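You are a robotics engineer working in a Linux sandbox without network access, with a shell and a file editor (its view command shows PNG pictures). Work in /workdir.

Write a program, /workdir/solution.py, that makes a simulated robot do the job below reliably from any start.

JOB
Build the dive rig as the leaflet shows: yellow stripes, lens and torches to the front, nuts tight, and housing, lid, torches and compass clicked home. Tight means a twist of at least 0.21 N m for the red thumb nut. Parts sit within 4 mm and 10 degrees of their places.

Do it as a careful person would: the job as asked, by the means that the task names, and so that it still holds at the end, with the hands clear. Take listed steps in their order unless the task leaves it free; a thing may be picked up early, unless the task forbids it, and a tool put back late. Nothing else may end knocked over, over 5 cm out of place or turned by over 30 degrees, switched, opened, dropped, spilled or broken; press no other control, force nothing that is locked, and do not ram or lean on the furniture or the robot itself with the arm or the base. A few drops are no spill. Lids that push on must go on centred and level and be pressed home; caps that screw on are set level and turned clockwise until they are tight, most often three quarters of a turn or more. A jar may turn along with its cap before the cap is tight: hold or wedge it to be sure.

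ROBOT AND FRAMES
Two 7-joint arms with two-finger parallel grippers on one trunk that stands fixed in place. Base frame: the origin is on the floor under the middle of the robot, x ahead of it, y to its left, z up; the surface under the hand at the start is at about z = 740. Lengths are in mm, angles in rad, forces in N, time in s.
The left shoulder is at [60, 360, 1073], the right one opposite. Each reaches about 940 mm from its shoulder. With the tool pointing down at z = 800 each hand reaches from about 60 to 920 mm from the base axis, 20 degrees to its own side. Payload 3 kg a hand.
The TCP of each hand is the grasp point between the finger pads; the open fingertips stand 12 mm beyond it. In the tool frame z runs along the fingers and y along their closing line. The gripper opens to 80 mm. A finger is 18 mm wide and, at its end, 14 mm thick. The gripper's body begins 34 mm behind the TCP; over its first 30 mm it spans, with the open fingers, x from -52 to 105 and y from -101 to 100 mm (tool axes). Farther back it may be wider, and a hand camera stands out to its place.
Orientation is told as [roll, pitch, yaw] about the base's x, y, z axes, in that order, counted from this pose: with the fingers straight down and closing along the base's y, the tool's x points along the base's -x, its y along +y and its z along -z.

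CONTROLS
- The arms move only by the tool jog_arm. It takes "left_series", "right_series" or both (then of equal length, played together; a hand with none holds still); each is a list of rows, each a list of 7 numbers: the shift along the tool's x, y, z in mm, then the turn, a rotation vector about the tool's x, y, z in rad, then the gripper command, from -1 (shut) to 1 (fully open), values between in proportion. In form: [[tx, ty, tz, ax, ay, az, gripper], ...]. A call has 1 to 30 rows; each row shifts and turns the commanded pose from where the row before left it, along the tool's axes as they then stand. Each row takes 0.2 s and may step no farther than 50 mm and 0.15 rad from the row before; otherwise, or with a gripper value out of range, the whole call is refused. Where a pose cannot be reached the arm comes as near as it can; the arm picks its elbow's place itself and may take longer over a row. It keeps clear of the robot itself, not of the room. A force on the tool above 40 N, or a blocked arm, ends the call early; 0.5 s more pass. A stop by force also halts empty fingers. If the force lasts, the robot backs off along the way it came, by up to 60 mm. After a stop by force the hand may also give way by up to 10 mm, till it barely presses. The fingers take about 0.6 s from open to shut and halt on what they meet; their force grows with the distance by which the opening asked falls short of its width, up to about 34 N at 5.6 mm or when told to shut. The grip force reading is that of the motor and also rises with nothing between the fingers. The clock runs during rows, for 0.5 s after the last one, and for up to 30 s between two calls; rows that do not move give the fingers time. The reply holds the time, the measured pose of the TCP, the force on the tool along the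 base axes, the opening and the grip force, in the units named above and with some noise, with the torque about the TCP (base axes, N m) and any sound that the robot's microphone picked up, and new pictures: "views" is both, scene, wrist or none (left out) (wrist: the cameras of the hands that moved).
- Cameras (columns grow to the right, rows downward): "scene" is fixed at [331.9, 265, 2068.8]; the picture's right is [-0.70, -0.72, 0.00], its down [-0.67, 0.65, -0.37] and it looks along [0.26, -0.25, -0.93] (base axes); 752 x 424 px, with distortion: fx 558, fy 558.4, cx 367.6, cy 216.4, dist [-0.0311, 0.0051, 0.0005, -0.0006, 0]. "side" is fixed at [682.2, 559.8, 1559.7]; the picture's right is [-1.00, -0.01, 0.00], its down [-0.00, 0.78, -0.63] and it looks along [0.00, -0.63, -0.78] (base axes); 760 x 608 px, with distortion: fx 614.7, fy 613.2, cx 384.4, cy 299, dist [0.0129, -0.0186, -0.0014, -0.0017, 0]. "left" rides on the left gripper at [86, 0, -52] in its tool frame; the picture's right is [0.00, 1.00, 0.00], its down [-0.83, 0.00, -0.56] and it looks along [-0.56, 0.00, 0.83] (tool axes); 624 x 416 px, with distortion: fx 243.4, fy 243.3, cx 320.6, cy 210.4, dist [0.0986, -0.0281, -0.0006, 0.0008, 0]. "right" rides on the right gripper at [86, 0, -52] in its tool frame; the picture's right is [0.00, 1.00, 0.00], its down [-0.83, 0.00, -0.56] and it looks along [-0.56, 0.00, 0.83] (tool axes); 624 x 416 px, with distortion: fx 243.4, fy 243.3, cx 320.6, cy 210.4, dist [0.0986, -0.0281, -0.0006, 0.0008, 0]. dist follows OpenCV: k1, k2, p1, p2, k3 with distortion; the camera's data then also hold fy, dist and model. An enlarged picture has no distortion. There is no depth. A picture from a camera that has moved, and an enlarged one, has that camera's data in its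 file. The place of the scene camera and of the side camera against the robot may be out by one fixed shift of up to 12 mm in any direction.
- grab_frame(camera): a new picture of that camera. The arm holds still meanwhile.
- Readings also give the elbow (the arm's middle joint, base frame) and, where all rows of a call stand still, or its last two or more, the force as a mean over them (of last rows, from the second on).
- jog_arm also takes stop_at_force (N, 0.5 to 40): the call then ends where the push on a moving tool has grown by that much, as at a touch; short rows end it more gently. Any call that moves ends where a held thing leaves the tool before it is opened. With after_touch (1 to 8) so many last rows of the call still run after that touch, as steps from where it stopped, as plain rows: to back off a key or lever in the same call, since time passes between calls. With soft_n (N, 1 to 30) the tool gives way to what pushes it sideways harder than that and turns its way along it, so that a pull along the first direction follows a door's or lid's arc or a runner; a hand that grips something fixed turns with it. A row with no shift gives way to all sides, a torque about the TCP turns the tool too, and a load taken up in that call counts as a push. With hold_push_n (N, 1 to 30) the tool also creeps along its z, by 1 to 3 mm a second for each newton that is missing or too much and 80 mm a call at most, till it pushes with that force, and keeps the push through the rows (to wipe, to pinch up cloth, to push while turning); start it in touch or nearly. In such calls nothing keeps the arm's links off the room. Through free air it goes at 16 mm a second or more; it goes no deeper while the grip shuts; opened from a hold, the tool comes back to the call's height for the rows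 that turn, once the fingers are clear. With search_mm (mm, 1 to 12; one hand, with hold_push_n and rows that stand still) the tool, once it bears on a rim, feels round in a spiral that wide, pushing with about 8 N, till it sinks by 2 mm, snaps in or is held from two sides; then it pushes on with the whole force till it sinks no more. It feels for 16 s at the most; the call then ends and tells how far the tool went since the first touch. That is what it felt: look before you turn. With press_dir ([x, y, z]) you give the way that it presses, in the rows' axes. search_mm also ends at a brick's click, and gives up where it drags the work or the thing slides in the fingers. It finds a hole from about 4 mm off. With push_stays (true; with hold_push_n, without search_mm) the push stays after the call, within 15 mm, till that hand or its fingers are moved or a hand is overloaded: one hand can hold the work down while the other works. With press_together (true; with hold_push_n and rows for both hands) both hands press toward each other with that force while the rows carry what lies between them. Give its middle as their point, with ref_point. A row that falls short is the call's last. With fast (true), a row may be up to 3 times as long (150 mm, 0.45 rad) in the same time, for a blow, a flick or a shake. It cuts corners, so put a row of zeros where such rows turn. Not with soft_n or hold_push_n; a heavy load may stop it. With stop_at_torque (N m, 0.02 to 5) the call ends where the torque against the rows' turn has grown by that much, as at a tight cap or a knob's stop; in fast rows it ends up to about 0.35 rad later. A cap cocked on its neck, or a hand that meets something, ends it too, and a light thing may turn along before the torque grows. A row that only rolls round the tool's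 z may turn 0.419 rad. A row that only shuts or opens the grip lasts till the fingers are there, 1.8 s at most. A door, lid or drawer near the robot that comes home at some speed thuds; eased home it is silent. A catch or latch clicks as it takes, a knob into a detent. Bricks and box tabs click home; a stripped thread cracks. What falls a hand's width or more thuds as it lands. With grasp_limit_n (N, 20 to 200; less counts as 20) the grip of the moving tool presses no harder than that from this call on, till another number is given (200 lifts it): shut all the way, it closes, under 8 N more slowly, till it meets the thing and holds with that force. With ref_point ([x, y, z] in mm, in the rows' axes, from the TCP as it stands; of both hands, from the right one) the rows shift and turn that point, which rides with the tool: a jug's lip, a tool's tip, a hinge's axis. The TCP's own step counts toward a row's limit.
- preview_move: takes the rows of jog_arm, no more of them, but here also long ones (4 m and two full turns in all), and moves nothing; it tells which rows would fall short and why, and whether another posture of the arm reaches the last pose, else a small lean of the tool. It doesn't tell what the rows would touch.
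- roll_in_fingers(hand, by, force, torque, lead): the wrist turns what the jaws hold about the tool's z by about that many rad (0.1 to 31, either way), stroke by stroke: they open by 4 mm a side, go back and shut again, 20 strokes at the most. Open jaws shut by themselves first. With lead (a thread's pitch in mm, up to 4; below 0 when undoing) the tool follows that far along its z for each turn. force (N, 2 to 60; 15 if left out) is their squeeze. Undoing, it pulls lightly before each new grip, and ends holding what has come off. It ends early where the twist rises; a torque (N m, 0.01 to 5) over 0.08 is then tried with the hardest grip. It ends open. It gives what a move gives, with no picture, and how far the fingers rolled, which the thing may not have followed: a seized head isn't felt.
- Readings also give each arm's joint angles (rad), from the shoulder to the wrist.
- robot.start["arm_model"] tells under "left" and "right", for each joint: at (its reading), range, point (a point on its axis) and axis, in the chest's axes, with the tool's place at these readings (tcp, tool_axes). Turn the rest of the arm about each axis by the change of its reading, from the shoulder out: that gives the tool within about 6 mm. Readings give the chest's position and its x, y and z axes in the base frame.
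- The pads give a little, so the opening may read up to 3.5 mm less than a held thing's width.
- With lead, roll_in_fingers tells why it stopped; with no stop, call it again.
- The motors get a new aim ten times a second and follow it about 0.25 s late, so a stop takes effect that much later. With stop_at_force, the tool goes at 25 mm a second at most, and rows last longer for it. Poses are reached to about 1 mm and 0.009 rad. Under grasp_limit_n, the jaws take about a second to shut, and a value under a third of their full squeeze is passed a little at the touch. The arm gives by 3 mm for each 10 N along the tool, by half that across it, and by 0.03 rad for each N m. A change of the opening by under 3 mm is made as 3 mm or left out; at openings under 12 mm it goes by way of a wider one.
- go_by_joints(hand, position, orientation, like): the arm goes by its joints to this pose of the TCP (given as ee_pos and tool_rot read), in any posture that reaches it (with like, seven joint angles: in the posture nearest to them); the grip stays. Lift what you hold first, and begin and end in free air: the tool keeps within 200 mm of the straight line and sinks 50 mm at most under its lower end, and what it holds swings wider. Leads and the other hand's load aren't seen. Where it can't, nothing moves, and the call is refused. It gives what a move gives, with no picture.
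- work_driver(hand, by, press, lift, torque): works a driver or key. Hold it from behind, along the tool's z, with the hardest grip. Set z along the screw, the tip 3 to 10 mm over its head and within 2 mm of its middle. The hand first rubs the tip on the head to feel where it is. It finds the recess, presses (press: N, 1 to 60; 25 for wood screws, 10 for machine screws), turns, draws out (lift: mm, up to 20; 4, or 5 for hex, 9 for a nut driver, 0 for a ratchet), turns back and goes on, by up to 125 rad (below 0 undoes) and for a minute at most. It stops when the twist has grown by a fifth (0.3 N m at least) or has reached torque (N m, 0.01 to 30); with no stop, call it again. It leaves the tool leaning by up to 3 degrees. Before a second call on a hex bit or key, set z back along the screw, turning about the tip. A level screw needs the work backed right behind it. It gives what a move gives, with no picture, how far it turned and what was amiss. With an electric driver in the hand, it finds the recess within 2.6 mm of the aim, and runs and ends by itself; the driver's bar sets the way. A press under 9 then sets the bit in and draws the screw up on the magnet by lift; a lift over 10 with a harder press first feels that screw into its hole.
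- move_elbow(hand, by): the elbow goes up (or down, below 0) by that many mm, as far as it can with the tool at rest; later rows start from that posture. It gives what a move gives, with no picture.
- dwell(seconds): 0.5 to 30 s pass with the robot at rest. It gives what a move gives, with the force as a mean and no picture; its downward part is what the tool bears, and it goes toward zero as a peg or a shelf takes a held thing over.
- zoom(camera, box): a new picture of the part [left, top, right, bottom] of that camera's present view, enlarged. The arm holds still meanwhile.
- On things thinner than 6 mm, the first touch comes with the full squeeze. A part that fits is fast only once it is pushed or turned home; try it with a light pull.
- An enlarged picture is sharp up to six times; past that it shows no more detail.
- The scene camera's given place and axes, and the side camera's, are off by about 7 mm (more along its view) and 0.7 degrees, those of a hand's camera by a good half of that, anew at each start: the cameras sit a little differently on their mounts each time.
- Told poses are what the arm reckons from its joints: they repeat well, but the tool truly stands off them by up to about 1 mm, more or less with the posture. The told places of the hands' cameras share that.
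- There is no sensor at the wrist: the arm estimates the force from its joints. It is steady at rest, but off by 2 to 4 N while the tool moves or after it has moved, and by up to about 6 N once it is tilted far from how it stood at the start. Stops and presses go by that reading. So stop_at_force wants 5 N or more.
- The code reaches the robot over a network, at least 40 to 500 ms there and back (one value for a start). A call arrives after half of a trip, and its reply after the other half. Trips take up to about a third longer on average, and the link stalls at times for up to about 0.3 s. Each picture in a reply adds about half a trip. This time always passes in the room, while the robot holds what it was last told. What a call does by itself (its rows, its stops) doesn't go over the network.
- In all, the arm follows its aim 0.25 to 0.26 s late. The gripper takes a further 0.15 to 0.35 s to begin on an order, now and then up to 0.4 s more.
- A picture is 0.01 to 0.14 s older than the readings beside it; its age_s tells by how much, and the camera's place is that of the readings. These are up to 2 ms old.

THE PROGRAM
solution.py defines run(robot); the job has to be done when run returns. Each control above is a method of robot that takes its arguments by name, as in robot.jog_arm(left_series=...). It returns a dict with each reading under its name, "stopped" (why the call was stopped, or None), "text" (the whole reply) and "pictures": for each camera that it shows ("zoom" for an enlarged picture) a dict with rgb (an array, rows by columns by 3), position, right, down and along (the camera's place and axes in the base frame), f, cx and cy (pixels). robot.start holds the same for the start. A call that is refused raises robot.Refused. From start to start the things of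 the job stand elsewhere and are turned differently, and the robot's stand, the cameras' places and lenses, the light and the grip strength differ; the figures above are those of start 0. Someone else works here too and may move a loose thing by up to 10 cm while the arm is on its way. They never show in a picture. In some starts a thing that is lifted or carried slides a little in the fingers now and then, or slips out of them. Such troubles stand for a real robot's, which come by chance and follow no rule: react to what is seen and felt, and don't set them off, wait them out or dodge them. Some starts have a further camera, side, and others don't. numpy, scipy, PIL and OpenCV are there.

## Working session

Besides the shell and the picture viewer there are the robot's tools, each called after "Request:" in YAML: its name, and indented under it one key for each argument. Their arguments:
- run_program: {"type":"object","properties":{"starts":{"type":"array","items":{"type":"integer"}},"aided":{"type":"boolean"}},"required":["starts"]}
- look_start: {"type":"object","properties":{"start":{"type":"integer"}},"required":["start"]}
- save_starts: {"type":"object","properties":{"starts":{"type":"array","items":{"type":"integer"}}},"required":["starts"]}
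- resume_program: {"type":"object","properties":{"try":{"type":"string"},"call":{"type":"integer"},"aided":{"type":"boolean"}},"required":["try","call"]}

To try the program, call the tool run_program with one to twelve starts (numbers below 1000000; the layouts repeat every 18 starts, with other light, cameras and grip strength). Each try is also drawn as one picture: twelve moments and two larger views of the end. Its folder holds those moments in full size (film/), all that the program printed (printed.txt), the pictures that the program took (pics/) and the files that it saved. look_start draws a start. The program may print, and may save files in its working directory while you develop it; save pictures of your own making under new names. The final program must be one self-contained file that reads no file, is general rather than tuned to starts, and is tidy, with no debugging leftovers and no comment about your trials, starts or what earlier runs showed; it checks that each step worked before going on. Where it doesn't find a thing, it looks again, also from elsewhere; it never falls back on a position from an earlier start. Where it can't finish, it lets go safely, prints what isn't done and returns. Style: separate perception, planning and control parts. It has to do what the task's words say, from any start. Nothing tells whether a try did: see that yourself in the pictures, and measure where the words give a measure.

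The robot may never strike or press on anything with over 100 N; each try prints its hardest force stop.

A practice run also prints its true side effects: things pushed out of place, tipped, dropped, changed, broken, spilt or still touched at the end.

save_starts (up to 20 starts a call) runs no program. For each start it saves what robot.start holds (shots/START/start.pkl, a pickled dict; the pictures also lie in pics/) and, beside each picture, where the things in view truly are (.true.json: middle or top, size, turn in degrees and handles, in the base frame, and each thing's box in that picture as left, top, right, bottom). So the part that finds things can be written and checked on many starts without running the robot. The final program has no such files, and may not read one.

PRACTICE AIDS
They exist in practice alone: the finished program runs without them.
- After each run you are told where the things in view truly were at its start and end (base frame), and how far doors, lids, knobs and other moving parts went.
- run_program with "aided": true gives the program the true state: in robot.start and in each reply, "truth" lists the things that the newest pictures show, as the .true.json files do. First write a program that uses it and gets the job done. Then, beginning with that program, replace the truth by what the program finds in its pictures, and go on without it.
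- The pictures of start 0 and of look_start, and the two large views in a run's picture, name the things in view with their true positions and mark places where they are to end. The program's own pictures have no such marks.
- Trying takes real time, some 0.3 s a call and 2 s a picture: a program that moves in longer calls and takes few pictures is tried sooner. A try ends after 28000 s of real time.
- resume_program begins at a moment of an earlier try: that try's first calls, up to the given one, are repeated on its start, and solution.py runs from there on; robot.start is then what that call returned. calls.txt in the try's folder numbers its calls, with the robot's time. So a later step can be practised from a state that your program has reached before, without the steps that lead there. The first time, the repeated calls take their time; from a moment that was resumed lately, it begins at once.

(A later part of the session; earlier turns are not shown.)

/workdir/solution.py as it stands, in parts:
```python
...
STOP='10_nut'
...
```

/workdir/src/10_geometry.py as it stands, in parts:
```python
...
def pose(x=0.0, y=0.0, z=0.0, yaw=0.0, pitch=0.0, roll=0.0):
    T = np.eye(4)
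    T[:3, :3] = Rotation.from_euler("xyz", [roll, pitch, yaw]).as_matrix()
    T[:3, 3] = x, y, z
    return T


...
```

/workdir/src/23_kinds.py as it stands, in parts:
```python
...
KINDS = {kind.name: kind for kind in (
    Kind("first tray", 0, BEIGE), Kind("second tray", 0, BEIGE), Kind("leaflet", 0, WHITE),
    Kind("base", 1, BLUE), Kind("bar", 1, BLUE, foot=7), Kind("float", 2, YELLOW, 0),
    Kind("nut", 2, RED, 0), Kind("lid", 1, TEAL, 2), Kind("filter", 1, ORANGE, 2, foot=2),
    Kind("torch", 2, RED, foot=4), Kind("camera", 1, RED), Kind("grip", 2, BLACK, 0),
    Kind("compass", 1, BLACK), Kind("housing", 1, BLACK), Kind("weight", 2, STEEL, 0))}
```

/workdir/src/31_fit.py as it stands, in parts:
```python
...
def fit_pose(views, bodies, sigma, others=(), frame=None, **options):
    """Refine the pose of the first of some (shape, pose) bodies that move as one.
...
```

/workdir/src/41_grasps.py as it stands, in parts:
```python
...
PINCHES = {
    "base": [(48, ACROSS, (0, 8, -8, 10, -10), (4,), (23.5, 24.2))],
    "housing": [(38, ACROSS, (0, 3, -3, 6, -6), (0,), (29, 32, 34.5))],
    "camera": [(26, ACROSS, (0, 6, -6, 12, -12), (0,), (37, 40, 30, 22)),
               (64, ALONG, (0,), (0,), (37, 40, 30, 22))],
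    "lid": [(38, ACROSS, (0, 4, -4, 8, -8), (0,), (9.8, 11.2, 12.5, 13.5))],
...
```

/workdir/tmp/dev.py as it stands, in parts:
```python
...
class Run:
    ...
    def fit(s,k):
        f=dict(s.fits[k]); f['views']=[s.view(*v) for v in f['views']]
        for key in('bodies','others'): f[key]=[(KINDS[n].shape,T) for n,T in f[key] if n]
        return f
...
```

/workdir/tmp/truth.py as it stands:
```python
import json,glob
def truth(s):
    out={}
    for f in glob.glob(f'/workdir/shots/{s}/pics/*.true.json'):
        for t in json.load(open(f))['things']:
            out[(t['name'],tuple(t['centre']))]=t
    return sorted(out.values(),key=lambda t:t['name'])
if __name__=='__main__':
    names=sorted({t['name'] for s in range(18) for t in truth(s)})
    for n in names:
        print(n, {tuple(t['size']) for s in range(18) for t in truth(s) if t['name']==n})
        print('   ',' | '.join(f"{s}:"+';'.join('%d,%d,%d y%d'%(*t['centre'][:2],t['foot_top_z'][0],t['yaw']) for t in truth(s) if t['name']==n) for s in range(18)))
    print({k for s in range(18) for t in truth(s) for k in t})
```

Request:
resume_program:
  try: "015_start0"
  call: 244

```text
start 0: the program ran to its end; ended at 651 s after 56 calls; force stops 0; side effects: none; picture: runs/016_start0/film.png
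truly, at the start (base frame, mm): blue rig base middle [729.0, -49.0, 805.0], turned 3.0 degrees; steel trim weight middle [824.0, 75.0, 746.0], turned 3.0 degrees; black hand grip middle [826.0, 260.0, 786.0], turned -134.0 degrees; steel trim weight middle [737.0, 151.0, 750.0], turned -2.0 degrees; black hand grip middle [811.0, 202.0, 786.0], turned -42.0 degrees; white rig camera middle [685.0, 285.0, 766.0], turned -90.0 degrees; orange slide filter middle [635.0, 173.0, 766.0], turned -90.0 degrees; blue top bar middle [723.0, -407.0, 771.0], turned 0.0 degrees; yellow float middle [603.0, -195.0, 762.0], turned 79.0 degrees; yellow float middle [754.0, -348.0, 766.0], turned -121.0 degrees; open-top rig housing middle [748.0, 285.0, 763.0], turned -90.0 degrees; teal housing lid middle [634.0, 274.0, 752.0], turned 89.0 degrees; red thumb nut middle [673.0, -257.0, 752.0], turned -90.0 degrees; red thumb nut middle [673.0, -325.0, 752.0], turned -90.0 degrees; black dive torch middle [819.0, -263.0, 779.0], turned -90.0 degrees; black dive torch middle [819.0, -331.0, 779.0], turned -90.0 degrees
truly, at the end (base frame, mm): blue rig base middle [473.0, 1.0, 805.0], turned -90.0 degrees; steel trim weight middle [474.0, -91.0, 758.0], turned 48.0 degrees; black hand grip middle [474.0, -91.0, 806.0], turned -134.0 degrees; steel trim weight middle [472.0, 93.0, 758.0], turned 89.0 degrees; black hand grip middle [474.0, 93.0, 806.0], turned 108.0 degrees; white rig camera middle [478.0, 1.0, 778.0], turned -91.0 degrees; orange slide filter middle [453.0, 1.0, 785.0], turned 90.0 degrees; blue top bar middle [474.0, 1.0, 865.0], turned -90.0 degrees; yellow float middle [603.0, -195.0, 762.0], turned 79.0 degrees; yellow float middle [754.0, -348.0, 766.0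], turned -121.0 degrees; open-top rig housing middle [473.0, 1.0, 771.0], turned -90.0 degrees; teal housing lid middle [477.0, 1.0, 798.0], turned 90.0 degrees; red thumb nut middle [673.0, -257.0, 752.0], turned -90.0 degrees; red thumb nut middle [473.0, 93.0, 864.0], turned 50.0 degrees; black dive torch middle [819.0, -263.0, 779.0], turned -90.0 degrees; black dive torch middle [819.0, -331.0, 779.0], turned -90.0 degrees
calls 56 t 650.5 cpu 10
```

```bash
cd /workdir; cat > tmp/tr.sh <<'E'
#!/bin/bash
# tr.sh RUN [from-pattern] [to-pattern]
sed -n "/${2:-.}/,/${3:-ZZZ}/p" /workdir/runs/$1*/trace.txt | grep -v "confirm\|^   *[~^Fsr]" | sed 's/ @.*//; s/stopped in row.*|/STOP |/' | cut -c1-${W:-150}
E
chmod +x tmp/tr.sh; W=520 tmp/tr.sh 016 8_bar
```

```text
[0] ===== 8_bar t=416.5 cpu 0
[0] plan bar True 5.10 0.00
[3] take bar right [ 714.16 -406.62  764.08    3.14   -0.     -0.02] 52 [[-0.7, 0.1, 1.6, 4.6], [-14.0, -12.5, 28.6, 28.6]]
[8] gripped 35.80 [-0.2 -0.2  0.3]
[15] rig #6 e0.69 c0.86 n846 in0.9 x=-1.05,-1.64,-1.29,-0.004
[18] held bar #7 e0.73 c0.89 n1025 in0.6 x=-0.019,-0.18,-0.1,-0.003,-0.005,0.001
[18] miss [0.11 0.92] [-0.008  0.002  0.001]
[21] held bar #8 e0.72 c0.89 n1025 in0.6 x=0.034,-0.008,0.004,-0.001,0,0
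[21] miss [-0.3  -0.05] [-0.003 -0.005  0.001]
[24] held bar #9 e0.74 c0.89 n1025 in0.6 x=-0.032,-0,0.001,-0,-0,-0
[24] miss [-0.2  -0.28] [0.004 0.001 0.001]
[24] drop 0.00 0.00
[26] inserted False 0.20 [-1.1 -0.6  5.8] -2.00
[30] rig #10 e0.75 c0.88 n1278 in0.9 x=-0.31,0.21,0.46,0.001
[30] seated bar #11 e0.78 c0.87 n1075 in0.8 x=-0.023,-0.01,0.33,0.004,-0.005,-0
[30] ===== 9_nut t=465.4 cpu 8
[30] plan nut True 1.20 0.00
[32] take nut right [ 672.1  -325.64  759.96    0.      0.      0.  ] 46 [[-3.0, -3.0, -3.0, 0.4], [-33.3, -32.5, -31.0, -9.6]]
[37] gripped 29.20 [ 0.4 -0.5  0.7]
[41] held nut #17 e0.80 c1.00 n214 in1.0 x=-1.39,-0.071,1.4,-0.006,0.009,-0
[41] rig #18 e0.74 c0.88 n1523 in0.9 x=0.13,-0.007,0.14,-0
[41] miss [-0.64 -0.92] [-0.003 -0.016 -0.002]
[44] held nut #19 e0.82 c1.00 n214 in1.0 x=-0.026,0.013,0.017,-0.002,-0,-0
[44] rig #20 e0.73 c0.92 n1356 in0.8 x=0.41,0.2,-0.37,0.001
[44] miss [0.02 0.55] [-0.001 -0.001 -0.001]
[47] held nut #21 e0.82 c0.98 n214 in1.0 x=0.024,0.001,-0.021,-0.001,0,-0
[47] rig #22 e0.71 c0.89 n1177 in0.8 x=-0.15,-0.46,0.026,-0.001
[47] miss [ 0.2  -0.19] [ 0.003  0.004 -0.002]
[47] drop 0.00 0.00
[49]    ! jog_arm 497.80 STOP | 
[49] inserted True 7.70 [0.5 0.4 2.1] 1.40
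[50]    ! roll_in_fingers 550.40  | fingers rolled: 12.008 / strokes: 6
[50] screw 6.20 [2.  0.  0.4] [ 0.02  0.39 -0.05]
[51]    ! roll_in_fingers 595.10  | fingers rolled: 12.008 / strokes: 5
[51] screw 6.40 [0.6 1.8 0.1] [-0.02  0.15  0.03]
[52]    ! roll_in_fingers 647.40  | fingers rolled: 12.008 / strokes: 5
[52] screw 5.50 [2.9 1.2 1.3] [-0.06  0.42  0.12]
[56] rig #23 e0.62 c0.92 n1485 in1.0 x=-0.036,-0.019,1.29,0.001
[56] seated nut #24 e0.81 c0.84 n258 in1.0 x=-0.64,0.5,-0.049,0,0.004,-0.007
[56] ===== 10_nut t=650.5 cpu 10
```

```bash
cd /workdir/tmp; cat > t22.py <<'E'
from dev import *
for name in sys.argv[1:]:
    R=Run(name); out={}
    for k,f in enumerate(R.fits):
        n=f['bodies'][0][0]
        if len(f['views'])!=1 or f['score']<.55 or n not in PINCHES or n in('bar','filter','torch') or f['frame'] is not None: continue
        num,place,_=f['views'][0]; d=norm(place[:3,3]-f['pose'][:3,3])
        if d>230: continue
        g=R.fit(k); r=fit_pose(g['views'],[(g['bodies'][0][0],f['pose'])],[2,2,3,0,0,.02 if KINDS[n].turns else 0],g['others'])
        out.setdefault(R.log[num][1]['camera'],[]).append((n,d,r.pose[2,3]-(744 if f['pose'][2,3]>742 else 740)))
    for h,L in out.items(): print(name,h,'median %.2f'%np.median([a[2] for a in L]),' '.join('%s%d:%.1f'%(n[:2],d,z) for n,d,z in L))
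E
python t22.py 015 016; grep mount /workdir/runs/01[25]*/trace.txt
```

```text
015 right median -2.41 ba203:-2.7 ba124:-2.6 ba166:-2.0 fl151:-2.4 nu197:-1.2
015 left median -0.94 ho193:-0.5 li222:-1.1 ca203:-0.5 gr196:-1.5 gr202:-1.9 ho145:-1.7 ca221:0.0 ca195:-0.3 li213:-1.0 gr206:-0.9 we216:-2.8 gr203:-1.0 ca149:-0.8 li170:-0.3 li125:-1.4 we222:-1.7 we176:-0.8 gr174:-0.9 we115:-0.6 we173:-0.0 we110:-0.5 gr221:-0.7 gr215:-0.5 gr169:-1.3 gr218:-1.7 gr169:-1.6
016 right median -1.39 fl150:-2.6 nu196:-1.4 nu223:-1.1 co212:0.8 nu114:-2.0
/workdir/runs/012_start0/trace.txt:[8] mount [ 3.427  1.971  6.864 -0.    -0.004  0.001] 0.97
/workdir/runs/012_start0/trace.txt:[21] mount [ 0.356 -1.736 10.06   0.002  0.001  0.002] 1.00
/workdir/runs/012_start0/trace.txt:    self.mount(step)
/workdir/runs/012_start0/trace.txt:  File "solution.py", line 1779, in mount
/workdir/runs/015_start0/trace.txt:[8] mount [ 3.435  1.957  6.868 -0.001 -0.004  0.001] 0.98
/workdir/runs/015_start0/trace.txt:[21] mount [ 0.37  -1.757 10.072  0.001  0.001  0.002] 0.99
/workdir/runs/015_start0/trace.txt:    self.mount(step)
/workdir/runs/015_start0/trace.txt:  File "solution.py", line 1778, in mount
```

```bash
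cd /workdir; ls; wc -l src/*.py; cat tmp/build.py; cat tmp/hooks.py
```

```text
pics
runs
shots
solution.py
src
start0
tmp
   12 src/00_head.py
   81 src/10_geometry.py
  152 src/20_shapes.py
   79 src/21_parts.py
   66 src/22_hand.py
   26 src/23_kinds.py
  209 src/30_view.py
  121 src/31_fit.py
  123 src/32_find.py
  193 src/33_scene.py
  125 src/40_reach.py
  189 src/41_grasps.py
   36 src/42_steps.py
  148 src/50_arm.py
  252 src/60_job.py
 1812 total
"""python tmp/build.py [stop=NAME] [resume=RUN:NAME] | final"""
import glob,sys,pickle,re
src=''.join(open(f).read() for f in sorted(glob.glob('/workdir/src/*.py')))
o=dict(a.split('=') for a in sys.argv[1:] if '=' in a)
if 'final' in sys.argv:
    src=re.sub(r'(?m)^ *(TRACE|CHECKPOINT)\(.*\n','',src)
else:
    st=None
    if 'resume' in o:
        d,n=o['resume'].split(':'); s=pickle.load(open(f'/workdir/runs/{d}/states.pkl','rb'))[n]; st=pickle.dumps(s); print('resume at call',s['calls'])
    src+=open('/workdir/tmp/hooks.py').read()+f'STOP={o.get("stop")!r}\nRESUME={st!r}\n'
compile(src,'solution.py','exec'); open('/workdir/solution.py','w').write(src)


# ---- development hooks ----
import pickle, time, traceback, os
np.set_printoptions(precision=3, suppress=True, linewidth=200)
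_LOG = []; _OUT = []; _T0 = time.process_time()
def _fmt(a):
    if isinstance(a, Fit):
        p = '' if a.pose is None else ' @%.1f,%.1f,%.1f y%.1f l%.2f' % (*a.pose[:3, 3], np.degrees(heading(a.pose)), lean(a.pose))
        return '#%d ' % getattr(a, 'number', -1) + 'e%.2f c%.2f n%d in%.1f x=%s%s' % (a.edges, a.colours, a.count, a.in_picture, ','.join('%.3g' % round(v, 3 if abs(v) < .095 else 2) for v in a.x), p)
    return '%.2f' % a if isinstance(a, float) else str(a)
def TRACE(*a):
    _OUT.append('[%d] ' % len(_LOG) + ' '.join(map(_fmt, a)))
_KNOWN = ('t:', 'left_', 'right_', 'chest ', 'left joints', 'right joints')
class _Rec:
    def __init__(s, robot): s._r = robot; s.start = robot.start; s.Refused = robot.Refused
    def __getattr__(s, name):
        def call(**k):
            r = getattr(s._r, name)(**k)
            _LOG.append((name, k, {a: b for a, b in r.items() if a != 'truth'}))
            if name not in ('zoom', 'grab_frame'):
                extra = [l for l in r['text'].split('\n') if l.strip() and not l.startswith(_KNOWN + ('stops so far', 'stopped in'))]
                if extra or r['stopped']: TRACE('   !', name, r.get('t'), (r['stopped'] or '')[:110], '|', ' / '.join(extra)[:330])
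            return r
        return call
_FITS = []
_view_init, _fit_pose = View.__init__, fit_pose
def _vi(self, *a, **k): _view_init(self, *a, **k); self.number = len(_LOG) - 1
View.__init__ = _vi
def _names(bodies): return [(next((n for n, k in KINDS.items() if k.__dict__.get('shape') is s), None), T) for s, T in bodies]
def fit_pose(views, bodies, sigma, others=(), frame=None, **o):
    r = _fit_pose(views, bodies, sigma, others, frame, **o); r.number = len(_FITS)
    _FITS.append(dict(views=[(v.number, v.pose, v.grey) for v in views], bodies=_names(bodies), others=_names(others), sigma=sigma, frame=frame, pose=r.pose, score=r.score))
    return r
def _state(b):
    return dict(fix=[(t.kind.name, t.pose) for t in b.scene.fixtures], things=[(t.kind.name, t.pose, t.mounted) for t in b.scene.things],
                arms=[(a.mount, a.grey, a.asked) for a in b.arms], done={k: (b.scene.things.index(v) if v in b.scene.things else True) for k, v in b.done.items()}, start=_START[0], calls=len(_LOG))
def _restore(b, st):
    b.scene.fixtures = [Thing(KINDS[n], T) for n, T in st['fix']]; b.scene.things = [Thing(KINDS[n], T, m) for n, T, m in st['things']]
    for a, (m, g, k) in zip(b.arms, st['arms']): a.mount, a.grey, a.asked = m, g, k
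    b.done = {k: (v if v is True else b.scene.things[v]) for k, v in st['done'].items()}
_STATES = {}; _START = []
def CHECKPOINT(b, name):
    _STATES[name] = _state(b); TRACE('=====', name, 't=%s' % b.link.reading['t'], 'cpu %.0f' % (time.process_time() - _T0))
    if name == STOP: raise SystemExit
def run(robot):
    robot = _Rec(robot); st = pickle.loads(RESUME) if RESUME else None
    if st: robot.start = {**st['start'], **robot.start}
    _START.append({k: v for k, v in robot.start.items() if k not in ('pictures', 'truth')})
    try:
        b = Builder(robot)
        if st: _restore(b, st)
        b.build()
    except SystemExit: pass
    except BaseException: _OUT.append(traceback.format_exc()[-900:]); print(_OUT[-1][-300:])
    finally:
        open('trace.txt', 'w').write('\n'.join(_OUT) + '\n'); pickle.dump(_STATES, open('states.pkl', 'wb'))
        for n, k, r in _LOG:
            for p in r['pictures'].values(): p['rgb'] = cv2.imencode('.jpg', np.asarray(p['rgb']), [1, 97])[1]
        pickle.dump((_START[0], _LOG, _FITS), open('log.pkl', 'wb')); print('calls', len(_LOG), 't', b.link.reading['t'], 'cpu %.0f' % (time.process_time() - _T0))
def SCREW(b, arm, above):
    for k in range(3):
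        r = b.link.call('roll_in_fingers', hand=arm.side, by=12.0, force=25, torque=0.3, lead=1.25)
        TRACE('screw', round(arm.tool[2, 3] - above(0)[2, 3], 1), arm.read('ft_force'), arm.read('wrist_torque'))
        if r['stopped']: break
```

```bash
cd /workdir; cat src/00_head.py src/10_geometry.py src/20_shapes.py src/21_parts.py
```

```text
"""Builds the dive rig of the leaflet with a two-armed robot."""

from dataclasses import dataclass, field
from functools import cached_property, lru_cache
from itertools import product

import cv2
import numpy as np
from numpy import pi
from numpy.linalg import inv, norm
from scipy.ndimage import gaussian_filter1d
from scipy.spatial.transform import Rotation
# ----------------------------------------------------------------------------
# Geometry: poses are 4 x 4 matrices, lengths are mm
# ----------------------------------------------------------------------------

UP = np.array([0.0, 0.0, 1.0])
TOOL_DOWN = np.diag([-1.0, 1.0, -1.0, 1.0])


def pose(x=0.0, y=0.0, z=0.0, yaw=0.0, pitch=0.0, roll=0.0):
    T = np.eye(4)
    T[:3, :3] = Rotation.from_euler("xyz", [roll, pitch, yaw]).as_matrix()
    T[:3, 3] = x, y, z
    return T


def twist(step):
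    """The pose for a shift (first three numbers) and a rotation vector."""
    T = np.eye(4)
    T[:3, :3] = cv2.Rodrigues(np.array(step[3:6], float))[0]
    T[:3, 3] = step[:3]
    return T


def apply(T, points):
    return np.asarray(points, float) @ T[:3, :3].T + T[:3, 3]


def shifted(T, by):
    out = T.copy()
    out[:3, 3] += by
    return out


def raised(T, by):
    return shifted(T, by * UP)


def placed(T, position):
    out = T.copy()
    out[:3, 3] = position
    return out


def nudged(T, step):
    """T shifted, and turned about its own origin, along the outer axes."""
    return placed(twist(step) @ T, T[:3, 3] + step[:3])


def turn_between(A, B):
    """The rotation vector, in the outer axes, that turns A into B."""
    return Rotation.from_matrix(B[:3, :3] @ A[:3, :3].T).as_rotvec()


def blend(A, B, share):
    return nudged(A, share * np.r_[B[:3, 3] - A[:3, 3], turn_between(A, B)])


def gap_between(A, B):
    return float(norm(A[:3, 3] - B[:3, 3]))


def heading(T):
    return float(np.arctan2(T[1, 0], T[0, 0]))


def lean(T):
    return float(np.arccos(np.clip(T[2, 2], -1, 1)))


def wrap(angle):
    return (angle + pi) % (2 * pi) - pi


def unit(v):
    return v / np.maximum(norm(v, axis=-1, keepdims=True), 1e-9)


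def box_distance(points, centre, half):
    """Signed distance from points to an upright box."""
    d = np.abs(points - centre) - half
    return norm(np.maximum(d, 0), axis=-1) + np.minimum(d.max(axis=-1), 0)
# ----------------------------------------------------------------------------
# Shapes: every thing is a union of profiles swept round a rectangle
# ----------------------------------------------------------------------------

COLOURS = ("any", "clear", "steel", "white", "black", "blue", "yellow", "red",
           "orange", "teal", "beige")
ANY, CLEAR, STEEL, WHITE, BLACK, BLUE, YELLOW, RED, ORANGE, TEAL, BEIGE = range(11)


@dataclass
class Solid:
    """A profile of (radius, height) points, swept round a rectangle's outline.

    The profile runs up the outer wall. With a core of zero the solid is round.
    ends is "caps", "loop" (a tube) or "hole" (a pocket in another solid).
    """
    colour: object
    profile: list
    core: tuple = (0.0, 0.0)
    at: np.ndarray = field(default_factory=pose)
    ends: str = "caps"


def slab(colour, size, z, corner=0.3, bevel=0.0, at=None):
    """A block from height z[0] to z[1] with round corners and bevelled rims."""
    low, high = z
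    profile = [(corner, low), (corner, high)]
    if bevel:
        profile = [(corner - bevel, low), (corner, low + bevel),
                   (corner, high - bevel), (corner - bevel, high)]
    return Solid(colour, profile, (size[0] / 2 - corner, size[1] / 2 - corner),
                 pose() if at is None else at)


def outline(core, radius, steps=8):
    """The corners of a rounded rectangle, and the outward way of each side."""
    corner = max(radius, 0.0)
    half = np.maximum(np.array(core) + radius - corner, 0.0)
    angle = (np.arange(4)[:, None] + np.linspace(0, 1, steps + 1)) * pi / 2
    signs = np.repeat([[1, 1], [-1, 1], [-1, -1], [1, -1]], steps + 1, axis=0)
    angle = angle.ravel()
    points = signs * half + corner * np.c_[np.cos(angle), np.sin(angle)]
    middle = (angle + np.r_[angle[1:], 2 * pi]) / 2
    return points, np.c_[np.cos(middle), np.sin(middle)]


def along_ring(points, spacing):
    """Evenly spaced points on a closed line, with the side each lies on."""
    sides = np.roll(points, -1, axis=0) - points
    ends = np.r_[0, np.cumsum(norm(sides, axis=1))]
    count = max(int(round(ends[-1] / spacing)), 8)
    s = (np.arange(count) + 0.5) * ends[-1] / count
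    side = np.clip(np.searchsorted(ends, s) - 1, 0, len(points) - 1)
    return points[side] + unit(sides[side]) * (s - ends[side])[:, None], side


class Shape:
    """Sample points of a thing's edges and surface, and its triangles."""

    def __init__(self, solids, spacing=2.0):
        self.solids = solids
        edges, surface, triangles = [], [], []
        for number, solid in enumerate(solids):
            self._sweep(number, solid, spacing, edges, surface, triangles)
        (self.edge, self.tangent, self.left, self.right, self.edge_colours,
         self.crease, self.tag) = (np.concatenate(c) for c in zip(*edges))
        self.surface, self.normal, self.colour = (np.concatenate(c) for c in zip(*surface))
        self.triangles, self.facing, self.opaque = (np.concatenate(c) for c in zip(*triangles))
        self.low, self.high = self.edge.min(axis=0), self.edge.max(axis=0)
        self.middle = (self.low + self.high) / 2
        self.radius = float(norm(self.edge - self.middle, axis=1).max())
        self.skin = np.concatenate([self.edge, self.surface])
        self.shell = np.concatenate([self.edge[self.crease], self.surface])
        self._drop_covered_surface()

    @staticmethod
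    def _sweep(number, solid, spacing, edges, surface, triangles):
        profile = [tuple(map(float, p)) for p in solid.profile]
        inner = -min(solid.core)
        if solid.ends == "caps":
            profile = [(inner, profile[0][1])] + profile + [(inner, profile[-1][1])]
        elif solid.ends == "loop":
            profile = profile + profile[:1]
        else:
            profile = [(profile[0][0] + 0.3, profile[0][1])] + profile
        count = len(profile) - 1
        colours = np.broadcast_to(solid.colour, count)
        R = solid.at[:3, :3]
        way = outline(solid.core, 1.0)[1]

        def ring(radius, z):
            flat = outline(solid.core, radius)[0]
            return apply(solid.at, np.c_[flat, np.full(len(flat), z)])

        def add_edges(points, tangent, left, right, pair, crease, index):
            n = len(points)
            edges.append((points, unit(tangent), left, right, np.tile(pair, (n, 1)),
                          np.full(n, crease), np.tile([number, index], (n, 1))))

        rings = [ring(*p) for p in profile]
        steps = np.diff(profile, axis=0)
        flat = unit(np.c_[steps[:, 1], -steps[:, 0]])
        normals = [np.c_[way * n[0], np.full(len(way), n[1])] @ R.T for n in flat]
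        for j in range(count):
            a, b, length = rings[j], rings[j + 1], norm(steps[j])
            a2, b2 = np.roll(a, -1, axis=0), np.roll(b, -1, axis=0)
            if solid.ends != "hole":
                faces = np.concatenate([np.stack([a, a2, b2], 1), np.stack([a, b2, b], 1)])
                keep = norm(np.cross(faces[:, 1] - faces[:, 0], faces[:, 2] - faces[:, 0]), axis=1) > 1e-6
                triangles.append((faces[keep], np.tile(normals[j], (2, 1))[keep],
                                  np.full(keep.sum(), colours[j] != CLEAR)))
                rows = max(int(round(length / (1.6 * spacing))), int(length > 1.8))
                for share in (np.arange(rows) + 0.5) / max(rows, 1):
                    points, side = along_ring(ring(*(profile[j] + share * steps[j])), 1.6 * spacing)
                    surface.append((points, normals[j][side], np.full(len(side), colours[j])))
                rows = int(round(length / spacing)) if abs(flat[j, 0]) > 0.3 else 0
                for share in (np.arange(rows) + 0.5) / max(rows, 1):
                    add_edges(a + share * (b - a), b - a, np.roll(normals[j], 1, axis=0),
                              normals[j], [colours[j]] * 2, False, -1)
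            if j > 0 or solid.ends == "loop":
                crease = flat[j] @ flat[j - 1] < 0.9 or colours[j] != colours[j - 1]
                points, side = along_ring(a, spacing)
                add_edges(points, (a2 - a)[side], normals[j][side], normals[j - 1][side],
                          [colours[j], colours[j - 1]], crease, j - (solid.ends != "loop"))

    def _drop_covered_surface(self):
        """Leave out surface points that lie under a stripe or in another solid."""
        keep = np.ones(len(self.surface), bool)
        for solid in self.solids:
            radius, z = np.array(solid.profile, float).T
            if solid.ends == "loop":
                continue
            local = apply(inv(solid.at), self.surface + 0.05 * self.normal)
            out = box_distance(local[:, :2], 0, np.array(solid.core)) - radius.min()
            top = z.max() + (0.5 if solid.ends == "hole" else 0)
            keep &= ~((out < 0) & (local[:, 2] > z.min()) & (local[:, 2] < top))
        self.surface, self.normal, self.colour = self.surface[keep], self.normal[keep], self.colour[keep]


class Wire:
    """Straight edges, each a (start, end, colour to its right), seen from one side."""

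    def __init__(self, lines, facing):
        counts = [max(int(norm(b - a) / 0.8), 4) for a, b, _ in lines]
        self.edge = np.concatenate([np.linspace(a, b, n) for (a, b, _), n in zip(lines, counts)])
        self.tangent = np.repeat([unit(b - a) for a, b, _ in lines], counts, axis=0)
        self.edge_colours = np.repeat([(ANY, colour) for _, _, colour in lines], counts, axis=0)
        self.left = self.right = np.tile(facing, (len(self.edge), 1))
        self.crease = np.ones(len(self.edge), bool)
        self.surface = self.normal = self.facing = np.zeros((0, 3))
        self.triangles, self.opaque = np.zeros((0, 3, 3)), np.zeros(0, bool)
        self.colour, self.middle, self.radius = np.zeros(0, int), np.zeros(3), 0.0


# The things of the job. Each stands on z = 0, its length along x, its front to -y.

TABLE = 740.0
TRAY_FLOOR = 4.0
POST, PIN, SOCKET = 92.0, 46.0, 134.0
FORWARD = pose(roll=pi / 2)


def both(x):
    return pose(-x), pose(x)


def tube(colour, outer, inner, height, bevel):
    return Solid(colour, [(outer - bevel, 0), (outer, bevel), (outer, height - bevel),
                          (outer - bevel, height), (inner, height), (inner, 0)], ends="loop")


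def hole(radius, top, bottom, at=pose(), core=(0.0, 0.0)):
    return Solid(ANY, [(radius + 0.8, top), (radius, top - 0.8), (radius, bottom)], core, at, "hole")


def tray(length, depth):
    return Solid(BEIGE, [(7, 0), (7, 10), (4.5, 10), (4.5, TRAY_FLOOR)], (length / 2 - 7, depth / 2 - 7))


SOLIDS = {
    "base": [
        slab(BLUE, (240, 76), (0.5, 12), 14.5, 0.6),
        slab(YELLOW, (200, 6), (11.9, 12.2), 2, at=pose(y=-33)),
        Solid(BLACK, [(5, 12), (5, 19), (4, 20), (2, 20), (0.8, 18.5), (0.8, 12)], (38, 19),
              pose(y=4), "loop"),
        *[Solid(STEEL, [(5, 12), (5, 115.5), (4, 116.5), (4, 130), (3, 131.2)], at=T) for T in both(POST)]],
    "housing": [
        Solid(CLEAR, [(5, 0), (5, 37.4), (4.4, 38), (1.5, 38), (0.6, 37.2), (0.6, 4)], (33, 14), ends="loop"),
        *[slab(BLACK, (8.8, 9.2), (10.3, 35.8), at=T @ pose(y=-23.6)) for T in both(22.5)],
        slab(BLACK, (36.2, 9.2), (10.3, 12.7), at=pose(y=-23.6)),
        *[slab(BLACK, (1, 12), (22, 37), 0.2, at=T) for T in both(37.6)]],
    "camera": [
        slab(WHITE, (64, 26), (0, 44), 5.3, 1.2),
        slab(RED, (10, 8), (43.9, 44.3), 3.4, at=pose(20)),
        slab(BLACK, (25.8, 25.8), (12.9, 13.3), 4, at=pose(z=24) @ FORWARD),
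        slab(BLACK, (52, 31), (-13.2, -12.9), at=pose(z=22.5) @ FORWARD)],
    "lid": [slab(TEAL, (76, 38), (0, 16), 5.4, 1.2)],
    "filter": [slab(ORANGE, (44, 40), (-2, 2), 4, at=pose(z=20) @ FORWARD)],
    "weight": [tube(STEEL, 23, 5.7, 12, 1)],
    "grip": [Solid(BLACK, [(13.5, 0), (14.7, 1.2), (14.7, 84), (5.7, 84), (5.7, 0)], ends="loop")],
    "bar": [
        slab(BLUE, (296, 35.8), (0, 8), 5, 0.7),
        slab(YELLOW, (280, 3.6), (7.9, 8.2), 1, at=pose(y=-15.2)),
        slab(YELLOW, (280, 4.2), (17.8, 18.1), 1, at=pose(z=4) @ FORWARD),
        *[Solid(STEEL, [(4, 8), (4, 33.5), (2.5, 35)], at=T) for T in both(PIN)],
        *[hole(5.8, 8, 0, T) for T in both(POST)],
        *[hole(1, 8, 0, T, (4.7, 4.7)) for T in both(SOCKET)],
        hole(12, 8, 3)],
    "nut": [Solid(RED, [(9.6, 0), (9.6, 3), (14.9, 5), (14.9, 14.8), (13.9, 16), (4.2, 16), (4.2, 0)],
                  ends="loop")],
    "compass": [
        Solid([BLACK] * 6 + [WHITE], [(10.5, 0), (10.5, 5), (14.9, 5), (14.9, 18), (13.9, 19), (12, 19)]),
        slab(RED, (2.4, 10), (18.9, 19.2), at=pose(y=5)),
        slab(BLACK, (2.4, 10), (18.9, 19.2), at=pose(y=-5))],
    "float": [tube(YELLOW, 17.9, 4.7, 44, 3)],
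    "torch": [
        Solid([BLACK] * 5 + [RED, BLACK, BLACK, BLACK, WHITE, YELLOW],
              [(12.8, -28), (14.9, -26), (14.9, 9), (17.9, 14), (17.9, 17), (17.9, 22), (17.9, 27),
               (16.9, 28), (15, 28), (5, 28)], at=pose(z=44) @ FORWARD),
        Solid(BLACK, [(10.8, 8), (10.8, 12), (6.8, 15), (6.8, 30)]),
        slab(BLACK, (10, 10), (0, 8))],
    "first tray": [
        tray(228, 288),
        slab(WHITE, (62, 22), (4, 16), 2, at=pose(62, -87)),
        *[Solid(WHITE, [(3.5, 4), (3.5, 20), (2, 21.5)], at=pose(x, 105)) for x in (-56, 0)]],
    "second tray": [
        tray(228, 298),
        slab(WHITE, (116, 36), (4, 16), 3, at=pose(-38, 97)),
        *[slab(WHITE, (52, 10), (4, 14), at=pose(72, y)) for y in (71, -69)]],
    "leaflet": [slab(WHITE, (421, 3), (0, 297), at=pose(roll=-0.5))],
}
```

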